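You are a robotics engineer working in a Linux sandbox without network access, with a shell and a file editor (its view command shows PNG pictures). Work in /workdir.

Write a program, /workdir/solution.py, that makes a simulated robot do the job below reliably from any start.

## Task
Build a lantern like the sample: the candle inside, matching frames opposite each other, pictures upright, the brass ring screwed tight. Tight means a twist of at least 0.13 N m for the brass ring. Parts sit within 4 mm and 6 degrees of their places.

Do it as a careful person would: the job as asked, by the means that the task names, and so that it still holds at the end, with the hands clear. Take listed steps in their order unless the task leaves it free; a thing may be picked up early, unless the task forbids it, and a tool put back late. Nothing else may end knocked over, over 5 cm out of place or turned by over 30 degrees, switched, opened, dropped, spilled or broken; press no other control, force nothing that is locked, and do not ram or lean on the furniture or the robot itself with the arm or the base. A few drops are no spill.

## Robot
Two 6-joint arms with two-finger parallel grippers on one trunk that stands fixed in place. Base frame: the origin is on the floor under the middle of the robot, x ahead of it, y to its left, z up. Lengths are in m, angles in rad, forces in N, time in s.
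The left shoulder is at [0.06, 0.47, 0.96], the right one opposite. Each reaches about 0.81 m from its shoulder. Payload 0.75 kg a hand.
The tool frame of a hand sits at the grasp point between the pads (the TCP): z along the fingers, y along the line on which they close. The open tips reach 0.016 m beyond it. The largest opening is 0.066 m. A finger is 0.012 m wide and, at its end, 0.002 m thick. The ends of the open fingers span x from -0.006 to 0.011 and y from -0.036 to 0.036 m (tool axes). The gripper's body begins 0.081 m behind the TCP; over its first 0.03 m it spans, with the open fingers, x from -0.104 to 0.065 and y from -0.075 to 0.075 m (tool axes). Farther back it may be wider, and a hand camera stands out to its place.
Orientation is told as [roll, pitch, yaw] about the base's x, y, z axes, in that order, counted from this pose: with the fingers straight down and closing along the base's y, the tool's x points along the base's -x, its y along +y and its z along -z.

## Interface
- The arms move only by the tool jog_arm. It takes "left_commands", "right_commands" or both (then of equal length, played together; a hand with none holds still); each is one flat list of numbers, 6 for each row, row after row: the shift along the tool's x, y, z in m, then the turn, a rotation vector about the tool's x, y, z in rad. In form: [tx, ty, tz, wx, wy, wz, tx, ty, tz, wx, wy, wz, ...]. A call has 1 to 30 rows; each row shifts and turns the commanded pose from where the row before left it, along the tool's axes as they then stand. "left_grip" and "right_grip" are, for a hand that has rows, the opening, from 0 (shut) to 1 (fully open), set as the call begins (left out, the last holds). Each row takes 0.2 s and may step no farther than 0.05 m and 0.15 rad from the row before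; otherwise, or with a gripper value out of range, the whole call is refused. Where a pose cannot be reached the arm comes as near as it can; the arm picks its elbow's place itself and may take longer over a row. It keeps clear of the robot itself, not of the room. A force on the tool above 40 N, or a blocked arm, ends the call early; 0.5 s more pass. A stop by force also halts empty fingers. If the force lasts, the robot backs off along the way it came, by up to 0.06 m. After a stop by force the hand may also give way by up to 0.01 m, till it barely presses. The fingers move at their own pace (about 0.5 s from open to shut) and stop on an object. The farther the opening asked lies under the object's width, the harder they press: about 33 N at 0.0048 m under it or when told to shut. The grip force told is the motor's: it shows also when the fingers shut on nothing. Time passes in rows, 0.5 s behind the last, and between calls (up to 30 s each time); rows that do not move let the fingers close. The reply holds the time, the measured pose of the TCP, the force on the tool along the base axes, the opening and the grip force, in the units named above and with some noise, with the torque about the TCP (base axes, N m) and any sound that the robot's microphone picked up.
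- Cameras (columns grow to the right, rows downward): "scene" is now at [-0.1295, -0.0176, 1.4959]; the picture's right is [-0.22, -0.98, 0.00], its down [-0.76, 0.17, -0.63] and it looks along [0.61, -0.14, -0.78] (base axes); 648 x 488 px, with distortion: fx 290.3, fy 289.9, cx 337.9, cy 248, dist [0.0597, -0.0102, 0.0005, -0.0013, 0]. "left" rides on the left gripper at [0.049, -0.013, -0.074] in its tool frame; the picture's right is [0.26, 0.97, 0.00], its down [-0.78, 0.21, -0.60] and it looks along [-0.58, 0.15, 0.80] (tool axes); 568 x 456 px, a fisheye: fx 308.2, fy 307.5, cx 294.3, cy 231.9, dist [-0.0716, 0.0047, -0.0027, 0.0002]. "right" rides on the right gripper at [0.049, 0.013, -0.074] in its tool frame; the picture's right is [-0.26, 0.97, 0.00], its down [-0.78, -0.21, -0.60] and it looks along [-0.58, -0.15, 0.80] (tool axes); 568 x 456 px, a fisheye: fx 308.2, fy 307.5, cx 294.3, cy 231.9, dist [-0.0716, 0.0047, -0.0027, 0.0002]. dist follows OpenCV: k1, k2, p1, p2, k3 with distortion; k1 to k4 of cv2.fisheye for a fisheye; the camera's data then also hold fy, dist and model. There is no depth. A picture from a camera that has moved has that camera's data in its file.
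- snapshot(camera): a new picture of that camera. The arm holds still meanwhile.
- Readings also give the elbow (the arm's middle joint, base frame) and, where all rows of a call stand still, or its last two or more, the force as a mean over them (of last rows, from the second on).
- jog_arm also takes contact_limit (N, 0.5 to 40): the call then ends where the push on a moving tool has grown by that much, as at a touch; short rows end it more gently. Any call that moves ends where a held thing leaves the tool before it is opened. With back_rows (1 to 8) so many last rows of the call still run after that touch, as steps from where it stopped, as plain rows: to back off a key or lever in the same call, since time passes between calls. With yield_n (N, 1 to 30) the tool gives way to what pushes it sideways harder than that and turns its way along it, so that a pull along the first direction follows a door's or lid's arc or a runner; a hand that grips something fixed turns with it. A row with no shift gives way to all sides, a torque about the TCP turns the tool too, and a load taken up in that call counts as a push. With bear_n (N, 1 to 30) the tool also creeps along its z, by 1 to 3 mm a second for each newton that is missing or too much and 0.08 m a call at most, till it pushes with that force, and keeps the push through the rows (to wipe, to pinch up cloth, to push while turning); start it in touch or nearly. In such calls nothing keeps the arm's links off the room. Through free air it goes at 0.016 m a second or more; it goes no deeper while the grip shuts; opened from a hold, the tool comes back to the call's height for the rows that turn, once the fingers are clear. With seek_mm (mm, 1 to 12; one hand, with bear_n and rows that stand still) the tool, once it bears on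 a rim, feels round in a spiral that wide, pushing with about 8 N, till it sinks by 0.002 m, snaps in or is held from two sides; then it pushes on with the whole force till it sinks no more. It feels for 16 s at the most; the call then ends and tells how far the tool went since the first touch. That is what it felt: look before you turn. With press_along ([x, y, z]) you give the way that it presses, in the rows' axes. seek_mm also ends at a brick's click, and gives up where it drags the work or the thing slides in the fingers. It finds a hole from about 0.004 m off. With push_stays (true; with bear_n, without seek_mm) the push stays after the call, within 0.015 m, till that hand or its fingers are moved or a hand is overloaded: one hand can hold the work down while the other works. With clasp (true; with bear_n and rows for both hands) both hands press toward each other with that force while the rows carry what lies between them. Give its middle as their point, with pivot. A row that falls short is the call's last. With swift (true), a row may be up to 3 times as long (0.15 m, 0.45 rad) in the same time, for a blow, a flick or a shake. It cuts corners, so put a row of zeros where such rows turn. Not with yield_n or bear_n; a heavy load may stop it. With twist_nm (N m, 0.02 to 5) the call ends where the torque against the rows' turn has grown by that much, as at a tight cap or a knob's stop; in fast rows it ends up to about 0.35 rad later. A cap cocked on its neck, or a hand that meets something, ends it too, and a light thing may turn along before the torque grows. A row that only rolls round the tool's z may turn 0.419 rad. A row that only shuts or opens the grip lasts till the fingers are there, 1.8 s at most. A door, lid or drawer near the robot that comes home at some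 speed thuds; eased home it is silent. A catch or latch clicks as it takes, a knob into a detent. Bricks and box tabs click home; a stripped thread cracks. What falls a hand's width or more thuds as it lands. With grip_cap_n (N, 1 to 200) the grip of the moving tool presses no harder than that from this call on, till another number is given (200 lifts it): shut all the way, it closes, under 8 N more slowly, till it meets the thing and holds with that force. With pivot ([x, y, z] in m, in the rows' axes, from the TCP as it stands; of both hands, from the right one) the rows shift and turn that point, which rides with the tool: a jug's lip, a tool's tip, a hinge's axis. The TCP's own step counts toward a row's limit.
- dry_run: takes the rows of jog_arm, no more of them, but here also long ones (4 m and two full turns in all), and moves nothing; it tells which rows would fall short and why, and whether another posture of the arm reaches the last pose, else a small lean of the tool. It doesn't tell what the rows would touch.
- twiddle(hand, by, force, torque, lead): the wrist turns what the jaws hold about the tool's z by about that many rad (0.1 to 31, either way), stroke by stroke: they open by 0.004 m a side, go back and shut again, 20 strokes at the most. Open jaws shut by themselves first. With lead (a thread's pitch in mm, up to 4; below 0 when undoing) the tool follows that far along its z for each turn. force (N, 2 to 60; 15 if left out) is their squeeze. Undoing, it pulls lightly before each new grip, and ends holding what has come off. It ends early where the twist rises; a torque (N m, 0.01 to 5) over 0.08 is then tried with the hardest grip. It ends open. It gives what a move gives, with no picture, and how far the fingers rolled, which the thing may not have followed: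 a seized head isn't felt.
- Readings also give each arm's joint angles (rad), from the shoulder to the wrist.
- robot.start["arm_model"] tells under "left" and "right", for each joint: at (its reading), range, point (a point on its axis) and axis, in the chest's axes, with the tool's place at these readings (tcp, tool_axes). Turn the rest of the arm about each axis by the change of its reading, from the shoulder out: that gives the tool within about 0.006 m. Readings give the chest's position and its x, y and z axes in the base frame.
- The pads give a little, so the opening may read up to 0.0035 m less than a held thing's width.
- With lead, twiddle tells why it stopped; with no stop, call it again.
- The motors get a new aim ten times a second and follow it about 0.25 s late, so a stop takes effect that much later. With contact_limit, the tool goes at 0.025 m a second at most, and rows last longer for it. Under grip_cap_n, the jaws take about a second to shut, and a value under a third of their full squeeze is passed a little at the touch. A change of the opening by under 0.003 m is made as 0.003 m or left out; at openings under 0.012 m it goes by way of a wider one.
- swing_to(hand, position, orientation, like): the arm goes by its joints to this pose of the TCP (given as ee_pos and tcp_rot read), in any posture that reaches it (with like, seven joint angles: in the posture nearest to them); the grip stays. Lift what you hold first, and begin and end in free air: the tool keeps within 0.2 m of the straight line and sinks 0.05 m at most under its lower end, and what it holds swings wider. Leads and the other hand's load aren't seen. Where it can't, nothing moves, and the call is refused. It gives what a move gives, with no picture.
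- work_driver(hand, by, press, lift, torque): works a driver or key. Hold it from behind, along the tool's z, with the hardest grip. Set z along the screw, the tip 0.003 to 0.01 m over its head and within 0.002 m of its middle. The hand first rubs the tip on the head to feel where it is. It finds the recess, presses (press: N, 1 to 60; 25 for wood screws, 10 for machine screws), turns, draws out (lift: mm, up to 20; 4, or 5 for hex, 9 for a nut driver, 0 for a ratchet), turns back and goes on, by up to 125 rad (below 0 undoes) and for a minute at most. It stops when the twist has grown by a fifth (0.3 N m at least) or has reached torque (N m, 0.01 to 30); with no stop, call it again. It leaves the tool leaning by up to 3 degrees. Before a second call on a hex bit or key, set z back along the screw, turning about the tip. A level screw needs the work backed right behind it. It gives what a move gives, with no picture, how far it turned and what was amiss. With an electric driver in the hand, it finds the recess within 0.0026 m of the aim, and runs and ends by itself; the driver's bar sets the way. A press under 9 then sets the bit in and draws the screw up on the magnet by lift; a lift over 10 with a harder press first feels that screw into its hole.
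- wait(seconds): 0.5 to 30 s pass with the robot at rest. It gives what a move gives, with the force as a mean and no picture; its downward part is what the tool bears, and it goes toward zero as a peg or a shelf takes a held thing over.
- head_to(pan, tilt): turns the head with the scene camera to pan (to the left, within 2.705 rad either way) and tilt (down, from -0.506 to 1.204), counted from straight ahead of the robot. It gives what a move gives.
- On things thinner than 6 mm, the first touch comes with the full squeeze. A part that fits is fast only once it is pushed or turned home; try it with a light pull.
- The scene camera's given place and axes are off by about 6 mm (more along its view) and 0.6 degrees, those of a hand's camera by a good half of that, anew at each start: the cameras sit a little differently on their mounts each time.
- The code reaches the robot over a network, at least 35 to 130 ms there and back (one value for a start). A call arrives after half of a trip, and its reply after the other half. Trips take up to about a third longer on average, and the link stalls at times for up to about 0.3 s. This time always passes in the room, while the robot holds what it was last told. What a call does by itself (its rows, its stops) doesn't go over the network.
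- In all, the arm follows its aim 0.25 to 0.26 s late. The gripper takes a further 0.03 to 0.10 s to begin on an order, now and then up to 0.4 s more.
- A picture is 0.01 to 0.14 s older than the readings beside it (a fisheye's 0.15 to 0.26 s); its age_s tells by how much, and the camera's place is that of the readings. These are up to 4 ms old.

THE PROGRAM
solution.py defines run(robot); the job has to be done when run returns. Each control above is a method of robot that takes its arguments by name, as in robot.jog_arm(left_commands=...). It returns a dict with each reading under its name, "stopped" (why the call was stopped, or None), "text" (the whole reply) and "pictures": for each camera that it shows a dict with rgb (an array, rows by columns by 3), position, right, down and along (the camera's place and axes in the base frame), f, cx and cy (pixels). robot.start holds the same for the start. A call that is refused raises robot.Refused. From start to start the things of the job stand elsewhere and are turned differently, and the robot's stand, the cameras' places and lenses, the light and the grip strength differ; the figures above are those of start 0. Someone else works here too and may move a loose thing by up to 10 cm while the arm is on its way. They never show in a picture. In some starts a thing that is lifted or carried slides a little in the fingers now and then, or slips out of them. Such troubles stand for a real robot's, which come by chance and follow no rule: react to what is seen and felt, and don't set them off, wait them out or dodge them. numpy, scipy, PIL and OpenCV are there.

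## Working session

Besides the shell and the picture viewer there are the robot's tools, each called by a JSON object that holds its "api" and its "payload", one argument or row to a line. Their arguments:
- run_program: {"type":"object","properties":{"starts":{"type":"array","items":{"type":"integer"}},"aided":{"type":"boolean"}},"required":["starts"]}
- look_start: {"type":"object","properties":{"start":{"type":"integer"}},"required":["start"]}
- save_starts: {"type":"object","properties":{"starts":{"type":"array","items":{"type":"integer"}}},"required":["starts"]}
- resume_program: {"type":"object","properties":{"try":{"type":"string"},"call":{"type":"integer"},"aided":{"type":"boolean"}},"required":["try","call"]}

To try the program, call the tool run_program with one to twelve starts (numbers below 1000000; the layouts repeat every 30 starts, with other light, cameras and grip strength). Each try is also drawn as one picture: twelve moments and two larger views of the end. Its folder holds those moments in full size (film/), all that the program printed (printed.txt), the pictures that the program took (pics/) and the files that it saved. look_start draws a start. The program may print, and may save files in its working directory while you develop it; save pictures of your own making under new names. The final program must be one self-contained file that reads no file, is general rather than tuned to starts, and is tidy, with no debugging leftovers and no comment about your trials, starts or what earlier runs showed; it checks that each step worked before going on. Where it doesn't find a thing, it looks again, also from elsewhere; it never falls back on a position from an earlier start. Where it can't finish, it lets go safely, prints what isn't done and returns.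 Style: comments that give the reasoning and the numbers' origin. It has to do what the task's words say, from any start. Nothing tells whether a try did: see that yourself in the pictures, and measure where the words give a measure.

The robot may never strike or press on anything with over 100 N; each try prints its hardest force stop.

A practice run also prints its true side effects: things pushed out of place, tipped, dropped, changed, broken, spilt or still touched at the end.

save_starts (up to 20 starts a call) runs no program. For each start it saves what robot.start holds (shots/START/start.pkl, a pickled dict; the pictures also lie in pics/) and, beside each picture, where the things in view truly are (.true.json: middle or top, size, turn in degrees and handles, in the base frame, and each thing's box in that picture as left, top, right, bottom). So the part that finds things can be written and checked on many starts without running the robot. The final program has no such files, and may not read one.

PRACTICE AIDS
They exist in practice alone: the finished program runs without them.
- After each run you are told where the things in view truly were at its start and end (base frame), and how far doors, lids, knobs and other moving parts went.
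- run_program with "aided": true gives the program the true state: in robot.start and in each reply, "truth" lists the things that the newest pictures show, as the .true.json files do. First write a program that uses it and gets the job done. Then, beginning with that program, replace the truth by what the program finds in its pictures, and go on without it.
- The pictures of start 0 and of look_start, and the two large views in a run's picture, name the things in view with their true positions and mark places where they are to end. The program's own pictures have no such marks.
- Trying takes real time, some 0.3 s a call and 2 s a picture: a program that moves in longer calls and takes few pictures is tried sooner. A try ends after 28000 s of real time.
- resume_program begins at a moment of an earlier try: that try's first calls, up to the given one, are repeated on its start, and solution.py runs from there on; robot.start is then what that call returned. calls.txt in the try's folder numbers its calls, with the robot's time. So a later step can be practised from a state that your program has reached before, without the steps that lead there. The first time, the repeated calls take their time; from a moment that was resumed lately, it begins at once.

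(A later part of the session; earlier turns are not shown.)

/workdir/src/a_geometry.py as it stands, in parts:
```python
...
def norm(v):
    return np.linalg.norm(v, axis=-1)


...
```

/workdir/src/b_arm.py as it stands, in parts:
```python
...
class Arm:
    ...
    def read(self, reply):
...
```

```bash
cd /workdir && cat src/e_survey.py src/f_cell.py src/g_scout.py
```

```text
# ------------------------------------------------------------- calibration

def doubt(across, up, lean, yaw):
    """A doubt from millimetres and degrees."""
    return np.array([across * MM, across * MM, up * MM,
                     lean * DEG, lean * DEG, yaw * DEG])


FIXED = doubt(0.01, 0.01, 0.01, 0.01)
RAW_CAMERA = doubt(20, 20, 4, 4)        # "2 to 6 degrees" off the readings
SURVEYED_CAMERA = doubt(0.8, 0.8, 0.2, 0.2)


class Survey:
    """Finds each arm's joint offsets and camera mount from pictures of the
    lantern's base, whose many sharp edges fix the camera's pose to about
    0.1 mm. Those 12 numbers an arm explain it to about 0.4 mm."""

    def __init__(self, arms):
        self.arms = arms
        self.places = []        # x, y and yaw, for each place the base has had
        self.sights = []
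        self.found = np.zeros((len(arms), 12))
        self.moved = True       # whether the base needs a new place
        self.misfits = None

    def forget(self, arm):
        """Drop an arm's views, if it has any: they have not worked out."""
        kept = [sight for sight in self.sights if sight[0] is not arm]
        if len(kept) < len(self.sights):
            self.sights, self.moved = kept, True

    def worst(self, arm):
        """The largest misfit of an arm's views, in units of their spread."""
        return max(norm(misfit) for misfit, sight
                   in zip(self.misfits, self.sights) if sight[0] is arm)

    def add(self, arm, base, camera, cov):
        """Take in the poses that a fit has given the base and an arm's camera.
        Returns the base's pose as all views have it."""
        def pose(place):
            return standing((place[0], place[1], TABLE), place[2])

        if self.moved:
            self.places.append([base[0, 3], base[1, 3], heading(base[:, 0])])
            self.moved = False
        base = max((base @ quarter for quarter in QUARTERS),
                   key=lambda T: T[:3, 0] @ level(self.places[-1][2]))
        left_over = np.diag(doubt(0.4, 0.4, 0.1, 0.1) ** 2)
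        whiten = np.linalg.inv(np.linalg.cholesky(cov + left_over))
        self.sights.append((arm, arm.q, len(self.places) - 1,
                            inv(camera) @ base, whiten))
        spread = np.r_[[0.03] * 6, doubt(4, 4, 0.5, 0.5)]

        def residuals(x):
            found, places = x[:24].reshape(2, 12), x[24:].reshape(-1, 3)
            parts = [(found / spread).ravel()]
            for arm, q, place, back, whiten in self.sights:
                offsets, slip = found[self.arms.index(arm)].reshape(2, 6)
                camera = arm.fk(q + offsets) @ arm.told_mount @ twist(slip)
                parts.append(whiten @ twist_of(
                    back @ inv(pose(places[place])) @ camera))
            return np.concatenate(parts)

        best = least_squares(residuals, np.r_[self.found.ravel(),
                                              np.ravel(self.places)],
                             loss='soft_l1', f_scale=3, x_scale=0.01,
                             ftol=1e-3, max_nfev=8)
        self.found = best.x[:24].reshape(2, 12)
        self.places = best.x[24:].reshape(-1, 3).tolist()
        self.misfits = best.fun[24:].reshape(-1, 6)
        for arm, found in zip(self.arms, self.found):
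            arm.goal = arm.fk(arm.ik(arm.goal) - arm.offsets + found[:6])
            arm.offsets = found[:6]
            arm.mount = arm.told_mount @ twist(found[6:])
        return pose(self.places[-1])

# ---------------------------------------------------- getting about, looking
TRAVEL_GAP = 0.025      # a travelling tool strays by up to 15 mm
BACK = shift(z=-0.05)   # from a grip to where the fingers are clear of it
PLATFORM = Body('platform', Shape().solid(box(0.3, 1.2, 0.7, 0.835, 0.025)),
                np.eye(4))      # the robot's own stand


class Cell:
    """The two arms and what is known of the things on the table."""

    def __init__(self, robot):
        self.link = Link(robot)
        self.left, self.right = self.link.arms
        self.survey = Survey(self.link.arms)
        self.things = []
        self.zones = [PLATFORM]     # room to keep out of, which hides nothing

    def other(self, arm):
        return self.right if arm is self.left else self.left

    def rest(self, *but):
        """All things but some and their riders."""
        but = [body for thing in but if thing for body in (thing, *thing.riders)]
        return [thing for thing in self.things if thing not in but]

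    def obstacles(self, arm):
        other = self.other(arm)
        return (self.rest(arm.load, other.load) + other.bodies(other.goal)
                + self.zones)

    @staticmethod
    def room(arm, T, obstacles, width=None):
        """The least gap between an arm, at a pose, and its surroundings."""
        bodies = arm.bodies(T, width)
        return min([body.gap(thing) for body in bodies for thing in obstacles]
                   + [(carry(body.T, body.shape.dots)[:, 2] - TABLE).min()
                      for body in bodies])

    def route(self, arm, start, goal):
        """The simplest way from start to goal that keeps its distance:
        straight, over the top, or round one side. Near an end that is itself
        close to something, it may only draw away."""
        obstacles = self.obstacles(arm)
        ends = [(T[:3, 3], self.room(arm, T, obstacles)) for T in (start, goal)]
        across = np.cross(Z, level(heading(goal[:3, 3] - start[:3, 3])))
        ways = [[goal]]
        for aside in (0, 0.06, -0.06, 0.12, -0.12):
            for z in max(start[2, 3], goal[2, 3]) + np.arange(0, 0.25, 0.03):
                a, b = (arm.raised(T, z - T[2, 3]) for T in (start, goal))
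                bend = [arm.raised(shift(*aside * across) @ T, 0) for T in (a, b)]
                ways.append([a, *(bend if aside else []), b, goal])
        for gap, some in ((TRAVEL_GAP, ways[:10]), (0.6 * TRAVEL_GAP, ways)):
            for way in some:
                poses = arm.path(start, way)
                if poses and all(
                        self.room(arm, T, obstacles) > min([gap] + [
                            room - 2 * MM + 0.1 * norm(T[:3, 3] - place)
                            for place, room in ends]) for T in poses):
                    return way
        return None

    def travel(self, arm, goal):
        """Go by a free way; a hand that is hemmed in first rises straight."""
        for _ in range(5):
            way = self.route(arm, arm.goal, goal)
            if way:
                arm.trim[:] = 0
                return arm.move(*way)
            NOTE('hemmed in')
            arm.move(arm.raised(arm.goal, 0.03), step=0.012)
        raise Trouble(f'the {arm.hand} arm finds no free way')

    @staticmethod
    def home(arm):
        """Where an arm waits, above and beside the work."""
        side = np.sign(arm.shoulder[1])
        return pointing((0.3, 0.34 * side, 1.08), -0.5 * side, 0)

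    def face(self, arm, target, distance, azimuth, slant, roll=0, keep_off=()):
        """Bring a camera to look at a point from about that distance, towards
        that azimuth and slanted that much from the plumb. The point then shows
        over the gap between the fingers, 16 degrees off their line; the camera
        sits 7 degrees to one side of that gap. Open jaws hide least."""
        obstacles = self.obstacles(arm)
        changes = itertools.product(range(14), range(-8, 15), range(-4, 5))
        for farther, flatter, round_ in sorted(
                changes, key=lambda c: c[0] + abs(c[1]) + 2 * abs(c[2])):
            angle = np.clip(slant + 3 * DEG * flatter, 0, 80 * DEG)
            way = azimuth + 10 * DEG * round_
            T = (pointing((0, 0, 0), way, angle) @ turn(roll * Z)
                 @ turn(16 * DEG * Y) @ turn(-7 * DEG * np.sign(arm.mount[1, 3]) * X))
            sight = level(way) * np.sin(angle) - Z * np.cos(angle)
            T[:3, 3] = (target - (distance + 0.015 * farther) * sight
                        - T[:3, :3] @ arm.mount[:3, 3])
            if (arm.reaches(T, 0.015)
                    and self.room(arm, T, obstacles) > TRAVEL_GAP
                    and all(body.gap(kept) > 2 * TRAVEL_GAP
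                            for body in arm.bodies(T) for kept in keep_off)):
                self.travel(arm, T)
                if not arm.load and arm.width < OPENING - 3 * MM:
                    arm.grip(OPENING)
                return
        raise Trouble(f'the {arm.hand} arm finds no place to look from')

    def snapshot(self, arm, camera_doubt=SURVEYED_CAMERA):
        """A View from where the hand is. A picture is up to 0.26 s old, so
        the arm rests first."""
        self.link.call('wait', seconds=0.5)
        picture = self.link.call('snapshot', camera=arm.hand)['pictures']
        view = View(picture[arm.hand], arm.tool() @ arm.mount, camera_doubt)
        fingers = Body('fingers', finger_shape(arm.width + 2 * MM), arm.tool())
        other = self.other(arm)
        view.near = other.bodies(other.tool(), other.width + 2 * MM)
        if arm.load:
            view.near.append(fingers)
            arm.load.T = arm.tool() @ arm.hold
        else:
            view.blank(fingers.shape, fingers.T)
        return view

    def easiest(self, arm, thing, poses, grip, width, gap, lift, askew=0):
        """Of a thing's poses, the one that bends the wrist least in a grip (a
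        tool pose in the thing's axes). Jaws so wide must keep a gap to all
        else, and be able to lift it so far; past 5 cm they may turn it askew."""
        obstacles = self.rest(thing) + self.zones
        for pose in sorted(poses, key=lambda T: norm(arm.ik(T @ grip)[[3, 5]])):
            T = pose @ grip
            if (all(arm.reaches(U, 8 * MM)
                    for U in (T, T @ BACK, shift(z=min(lift, 0.05)) @ T))
                    and any(arm.reaches(U @ grip, 8 * MM) for U in
                            spun(shift(z=lift) @ pose, (-askew, askew)))
                    and all(self.room(arm, U, obstacles, width) > gap
                            for U in (T, T @ BACK))):
                return pose
        return None

    def grasp_for(self, arms, thing, grips, starts, ends, width, lift, askew=0):
        """The first grip with which an arm can take a thing in one of the
        poses `starts` and set it down in one of the `ends`. Returns the arm,
        the grip and these two poses. At need the fingers may brush past what
        stands next to it."""
        for gap, grip, arm in itertools.product((4 * MM, -2 * MM), grips, arms):
            start = self.easiest(arm, thing, starts, grip, width, gap, 0.02)
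            if start is not None:
                end = self.easiest(arm, thing, ends, grip, width, 4 * MM, lift,
                                   askew)
                if end is not None:
                    return arm, grip, start, end
        raise Trouble(f'no hand can get at the {thing.name}')


# ---------------------------------------------------------- finding things
LOOSE = doubt(10, 3, 0.7, 8)    # a thing at rest, as one arm sees it
TUMBLED = doubt(6, 6, 15, 20)
IN_SLOT = doubt(1, 0.3, 0.3, 0.1)
ON_STUD = doubt(0.3, 2.5, 1, 8)
OTHER_CAMERA = doubt(4, 4, 0.3, 0.3)
SURE = 0.42         # true fits have a support over 0.5, false ones under 0.3
# Distance, azimuth, slant and roll of the pictures that calibrate an arm.
SURVEY_VIEWS = [(0.25, 0, 10, 0), (0.22, 35, 35, 0), (0.22, -35, 35, 0),
                (0.25, 0, 45, 0), (0.22, 0, 20, 70), (0.22, 0, 20, -70)]
# A search goes round the likely place, and looks from other sides.
SEARCH_VIEWS = [(shift(x, y), place) for x, y, place in (
    (0, 0, (0.35, 0, 15)), (0, 0, (0.33, -40, 30)), (0, 0.1, (0.33, 40, 30)),
    (0, -0.1, (0.42, 0, 5)), (0.1, 0, (0.35, 0, 30)), (-0.1, 0, (0.35, 0, 5)))]
SQUARE_TURNS = range(-45, 45, 6)


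def ring_rests(spot):
    """The poses in which the ring may rest: on its nut, or on its side, where
    the eye droops by some 10 degrees and may lean on something."""
    middle = shift(spot[0], spot[1], TRAY_FLOOR + 0.008)
    return spun(shift(spot[0], spot[1], TRAY_FLOOR), range(0, 180, 20)) + [
        T @ turn(roll * DEG * Z) @ shift(z=-0.02) for roll in range(0, 180, 36)
        for T in spun(middle @ turn(100 * DEG * X), range(0, 360, 15))]


def follow(views, body, others, arm):
    """Fit a body that may have slid or swivelled between an arm's pads. Such
    steps from its pose are taken for as long as they fit clearly better."""
    pads = arm.tool() @ shift(z=PADS_AT)
    steps = [twist(way * six) for way in (-1, 1) for six in (
        np.r_[5 * MM, 0, 0, 0, 0, 0], np.r_[0, 0, 5 * MM, 0, 0, 0],
        np.r_[0, 0, 0, 0, 5 * DEG, 0])]
    fit(views, [body], others)
    for _ in range(4):
        trial = Body(body.name, body.shape, body.T, body.doubt)
        find(views, trial, 0, [pads @ step @ inv(pads) @ body.T for step in steps],
             others)
        if trial.support < body.support + 0.04:
            break
        body.T, body.support = trial.T, trial.support


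class Scout(Cell):
    """Finds the things with the hands' cameras, and finds them again."""

    def __init__(self, robot):
        super().__init__(robot)
        self.lost = []

    def look_at(self, arm, point, distance, azimuth=0, slant=20, roll=0,
                camera_doubt=FIXED):
        """Take a View of a point. Angles are in degrees, the azimuth counted
        from the way out from the shoulder."""
        self.face(arm, point, distance,
                  heading(point - arm.shoulder) + azimuth * DEG, slant * DEG,
                  roll * DEG)
        return self.snapshot(arm, camera_doubt)

    def match(self, views, thing, thing_doubt, span=0.012, poses=None):
        """Whether a thing and its riders show within a span of its pose, or
        of some other poses. If so, that is its pose from now on."""
        whole = thing.whole(thing_doubt)
        find(views, whole, span, poses, self.rest(thing))
        NOTE('match', thing.name, round(whole.support, 2), twist_of(inv(thing.T) @ whole.T) * 1e3 if span < .05 else whole.T[:3, 3] * 1e3)
        if whole.support > SURE:
            thing.T = whole.T
        return whole.support > SURE

    def lose(self, thing):
        """Note that a thing must be sought; returns the Trouble to raise."""
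        if thing not in self.lost:
            self.lost.append(thing)
        return Trouble(f'the {thing.name} is not where it was')

    def carrier(self, thing):
        return next((body for body in self.things if thing in body.riders), None)

    def sight_base(self, arm, view, span, turns):
        """Add a view of the base to the survey, if the base shows in it."""
        base = Body('base', BASE, self.base.T, FIXED)
        cov = find([view], base, span, spun(base.T, turns))
        NOTE('calib', round(base.support, 2), (base.T - self.base.T)[:2, 3] * 1e3)
        if base.support > SURE:
            self.base.T = self.survey.add(arm, base.T, view.T, cov[6:, 6:])
        return base.support > SURE

    def calibrate(self, arm):
        """Survey an arm on the base. If the views disagree, the base has been
        moved meanwhile, and they are taken anew."""
        self.survey.forget(arm)
        guess = self.base.T
        for aside, place in SEARCH_VIEWS:
            self.base.T = aside @ guess
            view = self.look_at(arm, self.base.T[:3, 3], *place, 0, RAW_CAMERA)
            if self.sight_base(arm, view, 0.16, SQUARE_TURNS):
                break
        else:
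            self.base.T = guess
            raise Trouble('the base is not to be seen')
        for place in SURVEY_VIEWS:
            view = self.look_at(arm, carry(self.base.T, BASE_HIGH * Z), *place,
                                RAW_CAMERA)
            if not self.sight_base(arm, view, 0.04, (-6, 0, 6)):
                raise Trouble('the base is not where it was')
        NOTE('survey worst', self.survey.worst(arm))
        if self.survey.worst(arm) > 12:
            raise Trouble('the views of the base disagree')

    def search(self, arm, thing, turns=SQUARE_TURNS):
        """Look for a thing that stands within some 20 cm of its pose. Other
        edges may mimic it in one view, so a second one has to agree."""
        guess = thing.T
        for aside, place in SEARCH_VIEWS:
            poses = spun(aside @ guess, turns)
            views = [self.look_at(arm, carry(aside @ guess, thing.shape.middle),
                                  *place)]
            if self.match(views, thing, thing.doubt, 0.12, poses):
                views.append(self.look_at(
                    arm, carry(thing.T, thing.shape.middle), 0.3,
                    30 if place[1] <= 0 else -30, 30, 0, OTHER_CAMERA))
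                if self.match(views, thing, thing.doubt, 0.12, poses):
                    views[1].doubt = FIXED
                    return views
        thing.T = guess
        raise Trouble(f'the {thing.name} is not to be seen')

    def find_ring(self):
        """The ring may lie in any way, which is too much to scan the table
        for. So each brass patch is tried, and then looked at from close by."""
        arm, ring = self.right, self.ring
        guess = carry(ring.T, RING.middle)
        for aside, place in SEARCH_VIEWS:
            view = self.look_at(arm, carry(aside, guess), *place)
            spots = view.spots('brass', TRAY_FLOOR + 0.01)
            for spot in sorted(spots, key=lambda spot: norm(spot - guess)):
                rests = ring_rests(spot)
                if (norm(spot - guess) < 0.3
                        and self.match([view], ring, TUMBLED, 0.016, rests)):
                    views = [self.look_at(arm, spot, 0.18, azimuth, 25, 0,
                                          SURVEYED_CAMERA)
                             for azimuth in (-50, 30)]
                    if self.match(views, ring, TUMBLED, 0.016, rests):
                        NOTE('ring', carry(ring.T, 0.0237 * Z) * 1e3, lean_of(ring.T) / DEG)
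                        return
        raise Trouble('the ring is not to be seen')

    def find_rack(self):
        """The board is found by the rows of posts and frames that stand in it.
        Each frame's colour, which goes with its picture, is then looked up."""
        board = self.board
        board.riders = [Body('post', POST, board.T @ T, LOOSE)
                        for T in POST_PLACES]
        views = self.search(self.left, board, range(-16, 17, 4))
        for T in FRAME_PLACES:
            frames = [Body(colour + ' frame', shape, board.T @ T, IN_SLOT)
                      for colour, shape in FRAMES.items()]
            for frame_ in frames:
                fit(views, [frame_], board.riders)
            NOTE('colours', [round(f.support, 2) for f in frames])
            board.riders.append(max(frames, key=lambda f: f.support))
            board.riders[-1].T, board.riders[-1].doubt = board.T @ T, LOOSE
        if sum(part.shape is FRAMES['white'] for part in board.riders) != 2:
            raise Trouble('the frames are not two pairs')
        self.things += [board, *board.riders]

    def locate(self, thing):
        """Seek a lost thing: first in what it stood in, then round about."""
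        # The right hand alone reaches the tray; else an empty one sees more.
        in_tray = thing.T[1, 3] < -0.15
        arm = self.right if in_tray else min(self.link.arms, key=lambda arm: (
            arm.load is not None, norm(thing.T[:3, 3] - arm.shoulder)))
        carrier = self.carrier(thing)
        if carrier and not self.match(
                self.search(arm, carrier), thing, thing.doubt, 0.004,
                spun(thing.T, range(0, 180, 10)) if thing is self.ring else None):
            carrier.riders.remove(thing)
        if self.carrier(thing):
            pass
        elif thing is self.ring:
            self.find_ring()
        else:
            self.search(arm, thing, [0] if thing.shape is CANDLE else SQUARE_TURNS)
        self.travel(arm, self.home(arm))

    def measure(self, arm, thing):
        """Find a thing from where the hand is, so in this arm's own terms. A
        post alone shows its turn only to 4 degrees, enough to wedge it in its
        hole; so what a thing stands in is found first, and holds it."""
        views = [self.snapshot(arm, FIXED)]
        carrier = self.carrier(thing)
        if carrier and not self.match(views, carrier, LOOSE):
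            raise self.lose(carrier)
        if not (self.match(views, thing, ON_STUD if thing is self.ring else IN_SLOT, 0) if carrier
                else self.match(views, thing, thing.doubt)):
            raise self.lose(thing)

    def watch(self, arm, target, low, distance, slant):
        """Bring the other hand's camera to where it sees a target, clear of
        an arm that will come down to the pose `low`."""
        other = self.other(arm)
        self.face(other, target, distance, heading(target - other.shoulder),
                  slant * DEG, 0, [body for T in (arm.goal, low, low @ BACK)
                                   for body in arm.bodies(T)])

    def sight(self, arm, part, seat, part_doubt):
        """Find a part and its seat as both hands see them, in this arm's
        terms."""
        own = self.snapshot(arm, FIXED)
        side = self.snapshot(self.other(arm), doubt(4, 4, 0.01, 0.01))
        seat.T = standing(seat.T[:3, 3], heading(seat.T[:, 0]))
        seen, under = part.whole(part_doubt), seat.whole(FIXED)
        others = self.rest(part, seat)
        was = side.T
        find([side], under, 0.012, None, others + [seen])
        if under.support < SURE:
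            raise self.lose(seat)
        # The other arm's terms differ by up to 5 mm, so its camera is placed
        # by what both cameras see: the seat, unless the roof covers that.
        drift = seat.T @ inv(under.T)
        if part.shape is ROOF:
            follow([own], seen, others, arm)
            twin, camera = Body('roof', seen.shape, seen.T, FIXED), side.T
            find([side], twin, 0.012, None, others + [under])
            drift = seen.T @ inv(twin.T) @ side.T @ inv(camera)
            side.T = camera
        side.T, under.T = drift @ side.T, drift @ under.T
        under.doubt, side.doubt = doubt(10, 3, 0.3, 8), OTHER_CAMERA
        fit([own, side], [under], others + [seen])
        side.doubt = doubt(1, 1, 0.01, 0.01)
        follow([own, side], seen, others + [under], arm)
        side.doubt = OTHER_CAMERA
        fit([own, side], [seen, under], others, (3, 2, 2))
        NOTE('sight', round(seen.support, 2), twist_of(inv(part.T) @ seen.T) * 1e3, round(under.support, 2), twist_of(inv(seat.T) @ under.T) * 1e3, twist_of(inv(was) @ side.T)[:3] * 1e3)
        part.T, part.support, seat.T = seen.T, seen.support, under.T
```

```bash
cd /workdir && cat src/h_job.py
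```

```text
# ------------------------------------------------------------------ the job

def tilted(point, azimuths=(0,)):
    """Grips at a point, from the upright one to those that reach farther."""
    return [pointing(point, azimuth, tilt * DEG) for azimuth in azimuths
            for tilt in (0, 10, 15, 20, 25, 30, 35, 40, 45, -20, -30, -40)]


# The jaws' opening before a grip, and the least and most that it reads in a
# good one: the width of what is gripped, less up to 4 mm that the pads give.
Jaws = collections.namedtuple('Jaws', 'opening least most')
# How a kind of part is handled: the grips to choose from, the turns that leave
# it the same, the jaws, how deep it sits in its place, from how high over that
# it comes down and by how many degrees askew, and how it is watched meanwhile:
# the height over its place that the other camera looks at, from what distance
# and slant.
Handling = collections.namedtuple(
    'Handling', 'grips turns jaws deep lift askew watch')
FROM_ABOVE = (0.05, 0.27, 45)
POST_HANDLING = Handling(tilted((0, 0, 0.104)), QUARTERS, Jaws(0.040, 0.012, 0.018),
                         HOLE_DEEP, 0.05, 0, FROM_ABOVE)
# A frame swivels unless its top rail lies across the middle of the pads. It
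# comes down between two posts, so a tilted hand holds it nearer to its own
# end of that rail, to stay clear of the post there. Square to the posts it
# would pass their tops by 4 mm; 40 degrees askew it has 11 mm to spare.
FRAME_HANDLING = Handling(
    [pointing((-back * MM, 0, 0.108), 0, tilt * DEG) @ shift(z=-PADS_AT)
     for tilt, back in ((0, 0), (10, 0), (15, 0), (20, 0), (25, 0), (25, 10),
                        (30, 10), (30, 15), (35, 15), (35, 20), (40, 20), (40, 28), (45, 28))],
    HALVES, Jaws(0.034, 0.007, 0.014), HOLE_DEEP, 0.135, 40, FROM_ABOVE)
CANDLE_HANDLING = Handling(tilted((0, 0, 0.045)),
                           spun(np.eye(4), range(0, 360, 15)), Jaws(0.056, 0.033, 0.04),
                           HOLE_DEEP, 0.04, 0, FROM_ABOVE)
ROOF_HANDLING = Handling(tilted((0, 0, CAP_TOP)), QUARTERS, Jaws(0.056, 0.032, 0.039),
                         SKIRT_DEEP, 0.04, 0, (0.04, 0.31, 70))
# The ring is pinched across its eye, the fingertips just over its nut.
EYE_JAWS = Jaws(0.014, 0.003, 0.007)
NUT_JAWS = Jaws(0.044, 0.020, 0.037)        # they may catch the eye as well
RIB_JAWS = Jaws(0.032, 0.021, 0.026)
# The pads leave a held thing free only in their own plane, its x-z plane.
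IN_HAND = np.r_[3 * MM, 1 * MM, 2 * MM, 0.4 * DEG, 2 * DEG, 0.4 * DEG]
SET_DOWN = doubt(0.5, 4, 0.5, 0.5)
# The 0.13 N m asked for, and as much again for friction that the torque's
# reading may hold.
TIGHT = 0.3
TRIES = 5


def spiral(k, pitch):
    """The k-th of some shifts that fill a disc evenly, from its middle out."""
    return shift(*pitch * np.sqrt(k) * level(2.4 * k))


class Job(Scout):

    # -------------------------------------------------------------- gripping

    def take(self, arm, thing, grip, jaws):
        """Come down on a thing with open jaws, and shut them on it."""
        arm.grip(jaws.opening)
        self.travel(arm, thing.T @ grip @ BACK)
        self.measure(arm, thing)
        arm.glide([thing.T @ grip @ shift(z=-back) for back in (0.03, 0.01, 0)])
        NOTE('take miss', arm.miss() * 1e3)
        if jaws is EYE_JAWS:    # the shutting fingertips ride up the nut's dome
            arm.relax()
        arm.grip(0)
        NOTE('width', arm.width, arm.squeeze)
        if not jaws.least < arm.width < jaws.most:
            self.let_go(arm, jaws)
            raise Trouble(f'the jaws have missed the {thing.name}')
        # The jaws bring the thing to their middle and square it to them.
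        off = twist_of(inv(thing.T @ grip) @ arm.tool()) * [1, 0, 1, 0, 1, 0]
        arm.load, arm.hold, arm.held_width = thing, inv(grip @ twist(off)), arm.width

    def let_go(self, arm, jaws):
        """Open the jaws and draw them back."""
        if arm.load:
            arm.load.T = arm.tool() @ arm.hold
        if arm.push.any():
            arm.relax()
        arm.load, arm.goal = None, arm.tool()
        arm.grip(max(jaws.opening, arm.width + 8 * MM))
        arm.move(arm.goal @ BACK, step=0.012)

    def sight_load(self, arm, seat):
        """See how the load sits in the jaws now; it may have slid."""
        self.sight(arm, arm.load, seat, IN_HAND)
        arm.hold = inv(arm.tool()) @ arm.load.T

    def park(self, arm):
        if norm(arm.goal[:3, 3] - self.home(arm)[:3, 3]) > 0.02:
            self.travel(arm, self.home(arm))

    # ----------------------------------------------------------------- steps

    def explore(self):
        """Calibrate both arms and find all things. Till then the hands keep
        over the tallest parts, and higher still where the sample may be."""
        left, right = self.link.arms
        for arm in (left, right):
            arm.swing(self.home(arm))
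        self.zones += [Body('unseen', Shape().solid(corners), np.eye(4))
                       for corners in (box(1, 2, 0.7, 0.875, 0.7),
                                       box(0.6, 0.4, 0.7, 1.01, 0.45, -0.65))]
        # Each search begins beside the last thing found, the first one in the
        # middle of the table.
        self.base = Body('base', BASE, standing((0.42, -0.04, TABLE), 0), LOOSE)
        self.attempt(self.calibrate, left)
        self.board = Body('board', BOARD, standing(
            self.base.T[:3, 3] + 0.24 * Y, -np.pi / 2), LOOSE)
        self.attempt(self.find_rack)
        self.park(left)
        self.attempt(self.calibrate, right)

        def beside(thing, x, y, z):
            return standing((thing.T[0, 3] + x, thing.T[1, 3] + y, z), 0)

        self.roof = Body('roof', ROOF, beside(self.base, 0, -0.29, TRAY_FLOOR), LOOSE)
        self.attempt(self.search, right, self.roof)
        sample = Body('sample', ROOF, beside(self.roof, 0, -0.21, SAMPLE_ROOF), LOOSE)
        self.attempt(self.search, right, sample)
        sample.shape = SAMPLE
        self.things += [self.base, self.roof, sample]
        # The roof lies square in the tray, whose left end is for small parts.
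        tray = max((self.roof.T @ quarter for quarter in QUARTERS),
                   key=lambda T: T[0, 0])
        self.free_spots = [np.r_[carry(tray, (x, 0.125, 0))[:2], TRAY_FLOOR]
                           for x in (0, 0.04, -0.04)]
        self.candle = Body('candle', CANDLE, beside(self.roof, 0.03, 0.125, TRAY_FLOOR),
                           doubt(10, 3, 0.7, 0.01))
        self.attempt(self.search, right, self.candle, [0])
        self.things.append(self.candle)
        self.zones = [PLATFORM]
        self.ring = Body('ring', RING, beside(self.roof, -0.04, 0.125, TRAY_FLOOR), doubt(3, 3, 2, 5))

    def bring_base(self):
        """Slide the base to the table's front, between the arms or as near to
        that as the board allows: only there can they reach all its holes. A
        corner then points at the left shoulder, so that no slot is the
        farthest. It is taken by the rib between a slot and the recess."""
        arm, base = self.right, self.base
        front = carry(self.board.T, BOARD.dots)[:, 0].min()
        spot = Body('spot', BASE, standing(
            (front + 0.04, self.board.T[1, 3] - 0.25, TABLE), -9 * DEG))
        while spot.gap(self.board) > 0.01 and spot.T[1, 3] < 0.04:
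            spot.T = shift(y=2 * MM) @ spot.T
        grips = sorted(tilted((0, 0.031, 0.034), (0, np.pi)),
                       key=lambda T: T[2, 2])
        ends = [spot.T @ quarter for quarter in QUARTERS]
        _, grip, start, _ = self.grasp_for(
            [arm], base, grips, [base.T @ quarter for quarter in QUARTERS],
            ends, RIB_JAWS.opening, 0.04)
        base.relabel(start)
        self.take(arm, base, grip, RIB_JAWS)
        try:
            self.measure(arm, base)
            end = max((T for T in ends if arm.reaches(T @ grip, 8 * MM)),
                      key=lambda T: T[:3, 0] @ base.T[:3, 0]) @ grip
            arm.move(shift(z=3 * MM) @ arm.goal, shift(z=3 * MM) @ end, end,
                     step=0.01)
        finally:
            self.let_go(arm, RIB_JAWS)
        self.measure(arm, base)
        base.relabel(max((base.T @ quarter for quarter in QUARTERS),
                         key=lambda T: T[0, 0]))
        off = twist_of(inv(spot.T) @ base.T)
        if norm(off[:2]) > 0.015 or abs(off[5]) > 8 * DEG:
            raise Trouble('the base has not come along')

    def fetch(self, part, place, how, arms):
        """Take a part, with a grip in which it can be set into its place."""
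        # The jaws must not shut on the eye of a ring that rides on the part.
        starts = [part.T @ T for T in how.turns]
        clear = [T for T in starts
                 if all(abs(T[:3, 1] @ rider.T[:3, 0]) < np.cos(30 * DEG)
                        for rider in part.riders)]
        plan = functools.partial(
            self.grasp_for, arms, part, how.grips, width=how.jaws.opening,
            lift=how.lift, askew=how.askew,
            ends=[self.base.T @ place @ T for T in how.turns])
        try:
            arm, grip, start, _ = plan(clear)
        except Trouble:
            arm, grip, start, _ = plan(starts)
        NOTE('=====', part.name, arm.hand, 'tilt', round(np.arccos(-grip[2, 2]) / DEG), round(grip[0, 3] * 1e3))
        part.relabel(start)
        self.park(self.other(arm))
        self.take(arm, part, grip, how.jaws)
        if self.carrier(part):
            self.carrier(part).riders.remove(part)
        arm.move(shift(z=0.02) @ arm.goal, step=0.005)
        NOTE('lifted', (arm.tool() - arm.goal)[:3, 3] * 1e3, arm.force)
        arm.grasp = grip
        return arm

    def insert(self, arm, place, how):
        """Set the load into its place on the base. It is dabbed at the hole,
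        each time after a new look, and pushed on only while it sinks."""
        deep, top = how.deep, how.lift - how.deep

        def pose(height, askew=0):
            return (self.base.T @ place @ shift(z=deep + height)
                    @ turn(askew * DEG * Z) @ inv(arm.hold))

        def foot():
            return twist_of(inv(self.base.T @ place @ shift(z=deep))
                            @ arm.tool() @ arm.hold)

        def sinks(aside):
            """Lower it by 6 mm. One that is held up may have caught the hole
            with its chamfer, and then a push and a jiggle bring it in."""
            height = max(foot()[2] - 6 * MM, -deep - 2 * MM)
            arm.move(aside @ pose(height), step=1.2 * MM, rest=1)
            NOTE('try', foot() * 1e3)
            if foot()[2] > max(height + 2.5 * MM, 2 * MM - deep):
                arm.press(3)
                arm.jiggle()
                NOTE('jiggled', foot() * 1e3)
            return foot()[2] < height + 2.5 * MM

        askew = min((how.askew, -how.askew),
                    key=lambda angle: arm.stretch(pose(top, angle)))
        way_out = [pose(0.018), pose(min(0.04, top), askew), pose(top, askew)]
        there = norm(foot() * [1, 1, 0.3, 0.1, 0.1, 0.1]) < 0.015
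        if not there:
            self.travel(arm, way_out[-1])
        try:
            self.watch(arm, carry(self.base.T @ place, how.watch[0] * Z),
                       pose(-deep), *how.watch[1:])
            self.sight_load(arm, self.base)
            if askew and not there:
                arm.glide([pose(h, askew) for h in (top - 0.008, 0.09, 0.06)],
                          arm.hold)
                self.sight_load(arm, self.base)
                arm.glide([pose(h, share * askew) for h, share in
                           ((0.05, 0.8), (0.042, 0.6), (0.03, 0.3))], arm.hold)
                NOTE('between', foot() * 1e3)
            arm.glide([pose(0.025), pose(0.018)], arm.hold)
            for dab in range(10):
                self.sight_load(arm, self.base)
                aside = spiral(dab, 0.8 * MM)
                arm.glide([aside @ pose(h * MM) for h in (12, 7, 3)], arm.hold)
                NOTE('hover', dab, foot() * 1e3)
                while foot()[2] > 1 * MM - deep and sinks(aside):
                    aside = np.eye(4) if foot()[2] < -5 * MM else aside
                # The pictures may be wrong about its height by 4 mm.
                if foot()[2] < -0.55 * deep:
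                    return
                arm.push[:] = 0
                arm.move(pose(0.018), step=0.006)
            raise Trouble(f'the {arm.load.name} does not go in')
        except Trouble:
            arm.push[:] = 0
            arm.move(*(T for T in way_out if T[2, 3] > arm.goal[2, 3] - 0.01),
                     step=0.012)
            raise

    def mount(self, part, place, how, arms):
        """Bring a part to its place on the base, and see that it sits."""
        arm = next((arm for arm in arms if arm.load is part), None)
        arm = arm or self.fetch(part, place, how, arms)
        end = self.easiest(arm, part, [self.base.T @ place @ T for T in how.turns],
                           arm.grasp, how.jaws.opening, 2 * MM, how.lift, how.askew)
        if end is None:
            raise Trouble(f'the {part.name} cannot be brought to its place')
        place = inv(self.base.T) @ end
        self.insert(arm, place, how)
        self.let_go(arm, how.jaws)
        part.T = self.base.T @ place
        self.sight(arm, part, self.base, SET_DOWN)
        if part.support < SURE:
            raise self.lose(part)
        off = twist_of(inv(self.base.T @ place) @ part.T)
        NOTE('final', off * 1e3)
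        if norm(off[:2]) > 4 * MM or off[2] > 4.5 * MM or norm(off[3:]) > 3 * DEG:
            raise Trouble(f'the {part.name} does not sit in its place')
        part.T = self.base.T @ place
        self.base.riders.append(part)

    def stand_ring(self):
        """A lying ring is taken by its nut with the hand tilted over the eye,
        and set down with the hand tilted the other way. Where there is no
        room for that, it is first laid down afresh."""
        arm, ring = self.right, self.ring
        for _ in range(4):
            if lean_of(ring.T) < 15 * DEG:
                return
            nut = carry(ring.T, NUT_HIGH / 2 * Z)
            in_nut = inv(standing(nut, heading(-ring.T[:, 2]))) @ ring.T

            def grips(*angles):
                return [inv(in_nut) @ pointing((0, 0, 0), 0, tilt * DEG)
                        @ turn(roll * DEG * Z) @ shift(z=-0.01)
                        for tilt, roll in angles]

            def plan(choice, starts, ends):
                return self.grasp_for([arm], ring, choice, starts, ends,
                                      NUT_JAWS.opening, 0.05)

            slanted = grips((47, 0), (41, 180))
            upright, lying = (
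                [T @ in_nut for spot in self.free_spots
                 for T in spun(shift(*spot) @ middle, range(0, 360, 15))]
                for middle in (shift(z=9 * MM) @ turn(88 * DEG * Y),
                               shift(z=NUT_RADIUS)))
            try:
                _, grip, _, end = plan(slanted, [ring.T], upright)
            except Trouble:
                _, _, end, _ = plan(slanted, lying, upright)
                _, grip, _, end = plan(grips((0, 0), (0, 180)), [ring.T], [end])
            NOTE('===== ring', 'tilt', round(np.arccos(-(ring.T @ grip)[2, 2].clip(-1, 1)) / DEG), round(lean_of(end) / DEG))
            self.take(arm, ring, grip, NUT_JAWS)
            arm.move(shift(z=0.05) @ arm.goal, step=0.01)
            end = end @ inv(arm.hold)
            self.travel(arm, shift(z=0.03) @ end)
            arm.glide([shift(z=h * MM) @ end for h in (15, 6, -2)], arm.hold)
            NOTE('set', arm.miss() * 1e3, arm.width)
            self.let_go(arm, NUT_JAWS)
            self.find_ring()
        raise Trouble('the ring does not stand up')

    def pinch_ring(self):
        """Take the upright ring by its eye, with the wrist turned back."""
        arm, ring = self.right, self.ring
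        grip = pointing((0, 0, 0.028), 0, 0)
        ring.relabel(min((ring.T @ half for half in HALVES), key=lambda T:
                         abs(arm.ik(T @ grip)[5] + 70 * DEG)))
        self.take(arm, ring, grip, EYE_JAWS)

    def start_ring(self):
        """Set the ring on the stud. A nut that is within a millimetre of it
        sinks by 2.5 mm before the thread takes."""
        arm, ring, roof = self.right, self.ring, self.roof
        if not arm.load:
            ring.T = standing(ring.T[:3, 3], heading(ring.T[:, 0]))
            self.pinch_ring()
            arm.move(shift(z=0.09) @ arm.goal, step=0.01)

        # The other camera is to see the eye from about the front, and the
        # wrist is to have a long first stroke before it.
        stud = standing(carry(roof.T, STUD_TOP * Z),
                        heading(roof.T[:3, 3] - self.left.shoulder))
        stud = min(spun(stud, (50, 70, 90, 110, 130, 230, 250, 270, 290, 310)),
                   key=lambda T: abs(arm.ik(T @ inv(arm.hold))[5] + 120 * DEG))

        def place(height):
            return standing(carry(roof.T, (STUD_TOP + height) * Z),
                            heading(stud[:, 0]))

        def pose(height):
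            return place(height) @ inv(arm.hold)

        def foot():
            return twist_of(inv(place(0)) @ arm.tool() @ arm.hold)

        self.travel(arm, pose(0.03))
        self.watch(arm, place(0)[:3, 3], pose(0), 0.27, 65)
        self.sight_load(arm, roof)
        arm.glide([pose(0.02), pose(0.012)], arm.hold)
        for dab in range(14):
            self.sight_load(arm, roof)
            aside = spiral(dab, 0.4 * MM)
            arm.glide([aside @ pose(h * MM) for h in (8, 5, 2)], arm.hold)
            NOTE('hover', foot() * 1e3)
            arm.move(aside @ pose(-4 * MM), step=1 * MM, rest=1)
            NOTE('try', dab, foot() * 1e3)
            self.sight_load(arm, roof)
            NOTE('seen', foot() * 1e3)
            if foot()[2] < -1.5 * MM and norm(foot()[:2]) < 5 * MM:
                roof.riders.append(ring)
                return
            arm.move(pose(0.012), step=0.006)
        raise Trouble('the ring does not go on the stud')

    def turn_ring(self, force):
        """One clockwise stroke, bearing down; True if the ring is tight. The
        steps are short, since the roof turns along once the nut has seated."""
        arm = self.right
        arm.press(force)
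        before = arm.torque[2]
        while arm.aim[5] < 110 * DEG:
            arm.roll(12 * DEG)
            NOTE('  roll', round(arm.aim[5] / DEG), 'lag', round((arm.aim[5] - arm.q[5]) * 1e3, 1), round(before, 2), arm.torque[2], arm.force, arm.width, (arm.tool() - arm.goal)[:3, 3] * 1e3)
            if arm.torque[2] - max(before, 0) > TIGHT:
                return True
        return False

    def screw_ring(self):
        """Screw the ring down by half turns while the roof is in the tray,
        where bearing down on it keeps it from turning along."""
        arm, ring, roof = self.right, self.ring, self.roof
        if ring not in roof.riders:
            if not arm.load:
                self.stand_ring()
            self.start_ring()
        for stroke in range(16):
            if not arm.load:
                self.pinch_ring()
            height = (inv(roof.T) @ ring.T)[2, 3] - CAP_TOP
            NOTE('stroke', stroke, 'height', round(height * 1e3, 1), roof.T[:2, 3] * 1e3, round(heading(roof.T[:, 0]) / DEG, 1))
            try:
                tight = self.turn_ring(min(4 + 2 * stroke, 14))
            finally:
                self.let_go(arm, EYE_JAWS)
            ring.T = standing(carry(roof.T, (CAP_TOP + np.clip(height - 0.5 * MM, 0, 5 * MM)) * Z), heading(ring.T[:, 0]))
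            if tight:
                self.measure(arm, ring)
                NOTE('tight', twist_of(inv(roof.T) @ ring.T) * 1e3)
                return
        raise Trouble('the ring does not get tight')

    # ------------------------------------------------------------- mishaps

    def recover(self):
        """Get both arms clear, and seek what is not where it was."""
        for arm in self.link.arms:
            arm.push[:] = 0
            arm.goal = arm.tool()
            if arm.load and arm.width < arm.held_width - 3 * MM:
                arm.load.T = arm.tool() @ arm.hold
                self.lose(arm.load)
                arm.load = None
            if arm.goal[2, 3] < 1.0:
                arm.move(arm.raised(arm.goal, 0.03), step=0.012)
            if arm.stopped:
                arm.swing(arm.fk(arm.q))
            self.park(arm)
        while self.lost:
            self.locate(self.lost[0])
            self.lost.pop(0)

    def attempt(self, step, *arguments):
        """Do a step. Each step can take up from wherever a mishap left it."""
        for tried in range(TRIES):
            try:
                if tried:
                    self.recover()
                return step(*arguments)
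            except Trouble as trouble:
                NOTE('TROUBLE', trouble)
                print(f'Trying again: {trouble}.')
                last = trouble
        raise last

    def build(self):
        arms = self.link.arms
        self.explore()
        self.attempt(self.bring_base)
        floor = BASE_HIGH - HOLE_DEEP
        self.attempt(self.mount, self.candle, shift(z=floor), CANDLE_HANDLING, [self.right])
        self.park(self.left)
        self.attempt(self.find_ring)
        self.things.append(self.ring)
        self.attempt(self.screw_ring)
        posts, frames = self.board.riders[:4], self.board.riders[4:]
        for post, side in zip(posts, (3, 2, 0, 1)):
            self.attempt(self.mount, post, QUARTERS[side] @ shift(HOLES_AT, HOLES_AT, floor), POST_HANDLING, arms)
        frames = [frames[k] for k in (2, 1, 0, 3)]
        pair = [frame_ for frame_ in frames if frame_.shape is frames[0].shape]
        others = [frame_ for frame_ in frames if frame_ not in pair]
        for frame_, side in zip((pair[0], *others, pair[1]), (3, 0, 2, 1)):
            self.attempt(self.mount, frame_, QUARTERS[side] @ shift(0, HOLES_AT, floor), FRAME_HANDLING, arms)
        self.attempt(self.mount, self.roof, shift(z=floor + POST_LONG - SKIRT_DEEP), ROOF_HANDLING, [self.right])
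        for arm in arms:
            self.park(arm)
```

```bash
cd /workdir && grep -h '!!' runs/0{14,16,17,18,19,20}_*/notes.txt | sed 's/^\[[0-9]*\] *//' | cut -c1-200 | sed 's/[0-9.-]\+/N/g' | sort | uniq -c | sort -rn | head -20; grep -l 'left the tool' runs/*/notes.txt; cat dev/st.py; cat dev/dry.py | head -80
```

```text
      4 !! jog_arm ["right joints allow a turn about the tool's z of: [N, N]", 'stopped in row N (right hand): the torque grew by the amount asked; the commanded pose is now the measured one']
      3 !! jog_arm ["right joints allow a turn about the tool's z of: [N, N]", 'stopped in row N (right hand): the held thing left the tool; the commanded pose is now the measured one']
      1 !! jog_arm ["left joints allow a turn about the tool's z of: [N, N]", 'heard: thud, thud, thud, thud']
runs/016_start30/notes.txt
runs/017_start34/notes.txt
runs/020_start45/notes.txt
import sys,re,glob
for d in sorted(glob.glob(f'/workdir/runs/{sys.argv[1]}_start*')):
    try: T=open(d+'/notes.txt').read().split('\n')
    except OSError: continue
    out=[];cur=None; rolls=[]
    for l in T:
        w=l.split()
        if len(w)<2: continue
        if w[1]=='=====' : out.append(' '+(w[3][0] if w[3]=='frame' else w[2][:2] if w[2][0] in 'rc' else w[2][0])+':')
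        elif w[1]=='hover': out.append('.')
        elif w[1]=='jiggled': out.append('j')
        elif w[1]=='TROUBLE': out.append(f' <{w[0]} {" ".join(w[2:])}> ')
        elif w[1]=='hemmed': out.append('h')
        elif w[1]=='!!': out.append(' !!'+w[0]+re.sub(r"'?\w+ joints allow[^\]]*\]\"?,?",'',l.split('!!')[1])[:110]+' ')
        elif w[1]=='roll': rolls.append((float(w[5]),float(w[6])))
        elif w[1]=='stroke': out.append('s')
        elif w[1]=='tight': out.append(f'[{rolls[-1][0]}|'+' '.join(f'{r[1]}' for r in rolls[-4:])+f' h{float(l.replace("["," ").replace("]"," ").split()[4])-57.8:.1f}]')
    print(d.split('start')[1],''.join(out))
# dry run of solution.py on the kinematic fake, with vision replaced by the truth
import os,sys,traceback; sys.path.insert(0,'/workdir/dev'); os.makedirs(f'/workdir/tmp/dry{sys.argv[1]}',exist_ok=True); os.chdir(f'/workdir/tmp/dry{sys.argv[1]}')
exec(open('/workdir/dev/off.py').read()); import fake
for s in map(int,sys.argv[1:]):
    ns={}; exec(compile(open('/workdir/solution.py').read(),'solution.py','exec'),ns); seen=set(); rng=np.random.default_rng(s); S=s; s%=30
    def find_(views,body,*a,**k):
        n={'base':'lantern base','board':'slotted board','roof':'lantern roof','candle':'cream candle','ring':'brass ring','sample':'sample lantern'}.get(body.name)
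        body.support=1
        if n and n not in seen:
            seen.add(n)
            if n=='sample lantern':
                try: body.T=TT(one(s,n),.897)
                except IndexError: body.T=TT(one(s,'lantern roof'),.897); body.T=shift(y=-.2)@body.T@turn(rng.uniform(0,2)*Z)
            elif n=='brass ring':
                t=one(s,n); body.T=standing(t['centre'],t['yaw']*DEG)@turn(t['tilt']*DEG*X)@shift(z=-.0237)
            else: body.T=TT(one(s,n),.756 if n in('lantern roof','cream candle') else .75) if s!=27 or n!='slotted board' else standing((.49,.2,.75),-1.57)
        elif n=='brass ring' and 5*DEG<lean_of(body.T)<30*DEG: body.T=standing((*body.T[:2,3],.756),heading(body.T[:,0]))
        elif 'frame' in body.name and not ns['CELL'][0].things: body.support=1-.5*((len(ns['CELL'][0].board.riders)<6)!=('white' in body.name))
        return np.eye(12)*1e-4
    ns['find']=find_; ns['fit']=lambda v,b,*a,**k: [find_(v,x) for x in b][0]
    ns['View'].spots=lambda self,c,h:[np.array(one(s,'brass ring')['centre']) if 'brass ring' not in seen else ns['CELL'][0].ring.T[:3,3]]
    ns['Arm'].band=lambda self,q:(np.zeros(6),np.zeros(6)); ns['STIFFNESS']=1e9; ns['save_log']=lambda r:0
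    ns['Survey'].add=lambda self,arm,base,*a: base; ns['Survey'].worst=lambda *a:0
    t0=time.time(); R=fake.Robot(s,ns,None); R.turn_left=rng.uniform(2,2.5)*2*np.pi
    take=ns['Job'].take
    def take_(self,arm,thing,grip,jaws,*a): R.want=jaws.least+.002; return take(self,arm,thing,grip,jaws,*a)
    ns['Job'].take=take_
    roll=ns['Arm'].roll
    def roll_(self,angle):
        R.turn_left-=angle; roll(self,angle); self.torque=np.array([0,0,.5*(R.turn_left<0)])
    ns['Arm'].roll=roll_
    try: ns['run'](R)
    except Exception: traceback.print_exc()
    print(S,'calls',R.n,round(time.time()-t0,1),' '.join(l.split('=====')[1].strip().replace('tilt ','').replace(' 0 0',' 0').replace('left','L').replace('right','R').replace('white ','').replace('green ','').replace('frame','f').replace('post','p')+',' for l in open(ns['_notes'].name) if '=====' in l),flush=True)
```

```bash
cd /workdir && grep -B6 -A8 'left the tool' runs/020_start45/notes.txt | cut -c1-330; cat dev/restore.py
```

```text
[119] final [-0.45 -0.65 -0.14 10.52  3.36  0.45]
[124] match ring 0.6 [  -6.04   -1.33    0.13  106.82 -171.09 1639.41]
[130] match ring 0.7 [ -1.34  -0.96  -2.13  48.75 171.95 -39.99]
[130] ring [ 312.66 -160.46  777.54] 0.3359965172332821
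[134] match ring 0.6 [ 0.24  0.5   0.09 11.78 15.57 -7.08]
[137] take miss [ 0.84  0.31  2.89 -1.82  0.89 -0.03]
[138]   !! jog_arm ["right joints allow a turn about the tool's z of: [3.665, -2.269]", 'stopped in row 3 (right hand): the held thing left the tool; the commanded pose is now the measured one']
[138] TROUBLE the right arm was stopped on its way
[145] match ring 0.62 [ 0.94 -1.29 -0.17 -8.72 12.02 32.09]
[148] take miss [ 1.18  0.6   3.69 -1.34  1.95  2.33]
[150] width 0.0051 21.4
[157] sight 0.68 [  0.87  -0.3    3.45   2.57 -17.86  -3.33] 0.9 [ 0.22 -0.36  0.99 -4.28  0.72  1.16] [ 1.31  0.12 -1.44]
[163] sight 0.69 [  0.16   0.03  -0.39  -1.2  -15.21  -1.33] 0.91 [ 0.07 -0.15  0.4  -3.43  2.87 -0.31] [ 1.91  0.97 -0.45]
[166] hover [ 0.24 -0.08  2.31 -1.14 -0.76  1.88]
[167] try 0 [ 0.02 -0.01 -4.02 -0.74 -1.2   1.78]

# ---- development: rebuild the Job's beliefs from the log of an earlier try
def restore(job, run, call, L=None):
    import pickle
    L = L or pickle.load(open(f'/workdir/runs/{run}/log.pkl', 'rb'))[1]
    S = {'base':BASE,'post':POST,'white frame':FRAMES['white'],'green frame':FRAMES['green'],'candle':CANDLE,'roof':ROOF,'ring':RING,'board':BOARD,'sample':SAMPLE}
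    D = {'ring': doubt(3, 3, 2, 5), 'candle': doubt(10, 3, 0.7, 0.01)}
    snaps = [i for i in range(len(L)) if 'things' in L[i][3]]
    i = next((i for i in snaps if i >= call), snaps[-1])
    for arm in job.link.arms:
        e = L[call - 1][3][arm.hand]
        arm.offsets, arm.mount, arm.q, arm.width = e['off'], e['mount'], e['q'], e['width']
        arm.goal, arm.aim, arm.way, arm.trim = e['goal'], e['aim'], e['way'], e['trim']
        middle, half = arm.band(arm.aim)
        arm.command = arm.fk(arm.aim - middle + arm.way * half)
    job.things = [Body(n, S[n], T.copy(), D.get(n, LOOSE)) for n, T, h in L[i][3]['things']]
    for t in job.things:
        if t.name in ('base', 'roof', 'ring', 'board', 'candle'): setattr(job, t.name, t)
    for t in job.things:
        if t.name in ('post', 'white frame', 'green frame', 'candle'):
            if norm((inv(job.base.T) @ t.T)[:2, 3]) < .08: job.base.riders.append(t)
            elif t.name != 'candle' and norm((inv(job.board.T) @ t.T)[:2, 3]) < .11: job.board.riders.append(t)
        if t.name == 'ring' and norm((inv(job.roof.T) @ t.T)[:2, 3]) < .01: job.roof.riders.append(t)
    tray = max((job.roof.T @ quarter for quarter in QUARTERS), key=lambda T: T[0, 0])
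    job.free_spots = [np.r_[carry(tray, (x, 0.125, 0))[:2], TRAY_FLOOR] for x in (0, 0.04, -0.04)]
```

```bash
cd /workdir && grep -B5 -A6 'left the tool' runs/016_start30/notes.txt | cut -c1-260; echo ------; grep -B5 -A6 'left the tool' runs/017_start34/notes.txt | cut -c1-260; echo -----; for r in runs/0{18,19,20}_start*; do python3 - "$r" <<'E'
import sys,re
import numpy as np
T=open(sys.argv[1]+'/notes.txt').read().split('\n')
cur=None; out=[]
for l in T:
    w=l.replace('[',' ').replace(']',' ').split()
    if len(w)<2: continue
    if w[1]=='=====': cur=w[2] if w[3]!='frame' else 'frame'
    if w[1]=='sight':
        v=np.array(list(map(float,w[3:9])))
        if np.linalg.norm(v[:3])>6 or np.linalg.norm(v[3:])>70: out.append(f'{w[0]}:{cur}:{w[2]}:{v.round(0).astype(int).tolist()}')
print(sys.argv[1][5:],*out)
E
done
```

```text
left_elbow: [0.1821, 0.2
[270] sight 0.61 [ -1.58   1.03  -2.35   9.43  -9.98 260.17] 0.18 [ -1.48   1.09   3.06  37.6   18.37 -71.69] [  5.39  -0.37  -6.11  -9.7  -11.66  -5.94]
[270]    rel [  -2.89    2.82   -3.24  -29.83  -52.83 -278.76] roof [ -1.48   1.09   3.06  37.6   18.37 -71.69]
[274] press [-4.06 -2.2   7.09] [-4.01 -2.06  7.08] [ 1.6 -1.5 12.5]
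[276] turn 9 1 8 0.2 [   -3.6      0.61     6.54    -3.26     9.65 -1028.41] lag 18.1 [-7.7 -4.8 11.5] [ 0.23 -0.42  0.76] 0.0198
[277]   !! jog_arm ["right joints allow a turn about the tool's z of: [4.189, -1.92]", 'stopped in row 7 (right hand): the held thing left the tool; the commanded pose is now the measured one']
[277] turn 9 2 8 0.2 [   -0.9      2.82    -0.15     4.95    -1.08 -1239.23] lag -0.0 [ 1.   1.1 -0.9] [-0.04  0.    0.  ] 0.0
[277] time_s: 468.0
left_ee_pos: [0.352, -0.1917, 0.9335]
left_tcp_rot: [-0.199, -0.901, -1.079]
left_ft_force: [1.0, 1.1, 0.0]
left_ft_torque: [0.02, 0.03, 0.0]
------
[165] match ring 0.78 [ -0.86  -0.26  -0.87  42.89 252.96   4.53]
[165] ring [ 477.26 -265.24  777.28] 0.5231503436620251
[169] match ring 0.61 [  0.66   0.72  -1.54  22.17  13.36 -22.18]
[172] take miss [ 1.29  0.21  1.88 -4.23  6.3  -1.22]
[173] width 0.0143 20.5
[175]   !! jog_arm ["right joints allow a turn about the tool's z of: [3.491, -2.443]", 'stopped in row 3 (right hand): the held thing left the tool; the commanded pose is now the measured one']
[175] TROUBLE the right arm was stopped on its way
[181] match ring 0.64 [ 0.82 -0.18 -0.99 22.13 17.65 -1.68]
[184] take miss [ 0.78 -0.41  3.06 -3.77 10.07 -3.78]
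[185] width 0.0136 22.1
[187] TROUBLE the jaws have missed the ring
[193] match ring 0.63 [ 0.13  0.78 -0.36 24.64  0.96 -9.5 ]
-----
018_start31
018_start35 626:frame:0.54:[7, 0, 4, 11, -78, -1] 834:frame:0.52:[7, 0, 3, -1, -70, 0] 1066:frame:0.72:[-12, 0, 3, 7, 129, 13]
018_start38 572:frame:0.61:[17, 0, -2, 1, -173, 5] 702:frame:0.6:[1, 1, -10, 8, 0, -3] 712:frame:0.64:[2, 1, -7, 5, -16, 5]
018_start40 647:frame:0.77:[-6, 0, 3, 6, 57, -4]
019_start41
019_start42
019_start43 732:frame:0.56:[7, 2, -1, 17, -73, -3]
019_start44 652:frame:0.69:[2, -3, -25, 0, 12, -8]
019_start45
019_start46
019_start47
019_start50
020_start45 468:post:0.79:[-6, 0, 1, 0, 66, -1]
020_start57 701:frame:0.73:[-6, 1, 2, 7, 67, -6]
020_start60
020_start64 677:frame:0.78:[-8, 0, -1, -2, 79, 0] 691:frame:0.76:[-8, 0, 1, 2, 80, 3]
020_start67
020_start72 727:frame:0.76:[7, -3, 2, -25, -77, -4]
020_start74
020_start80
```

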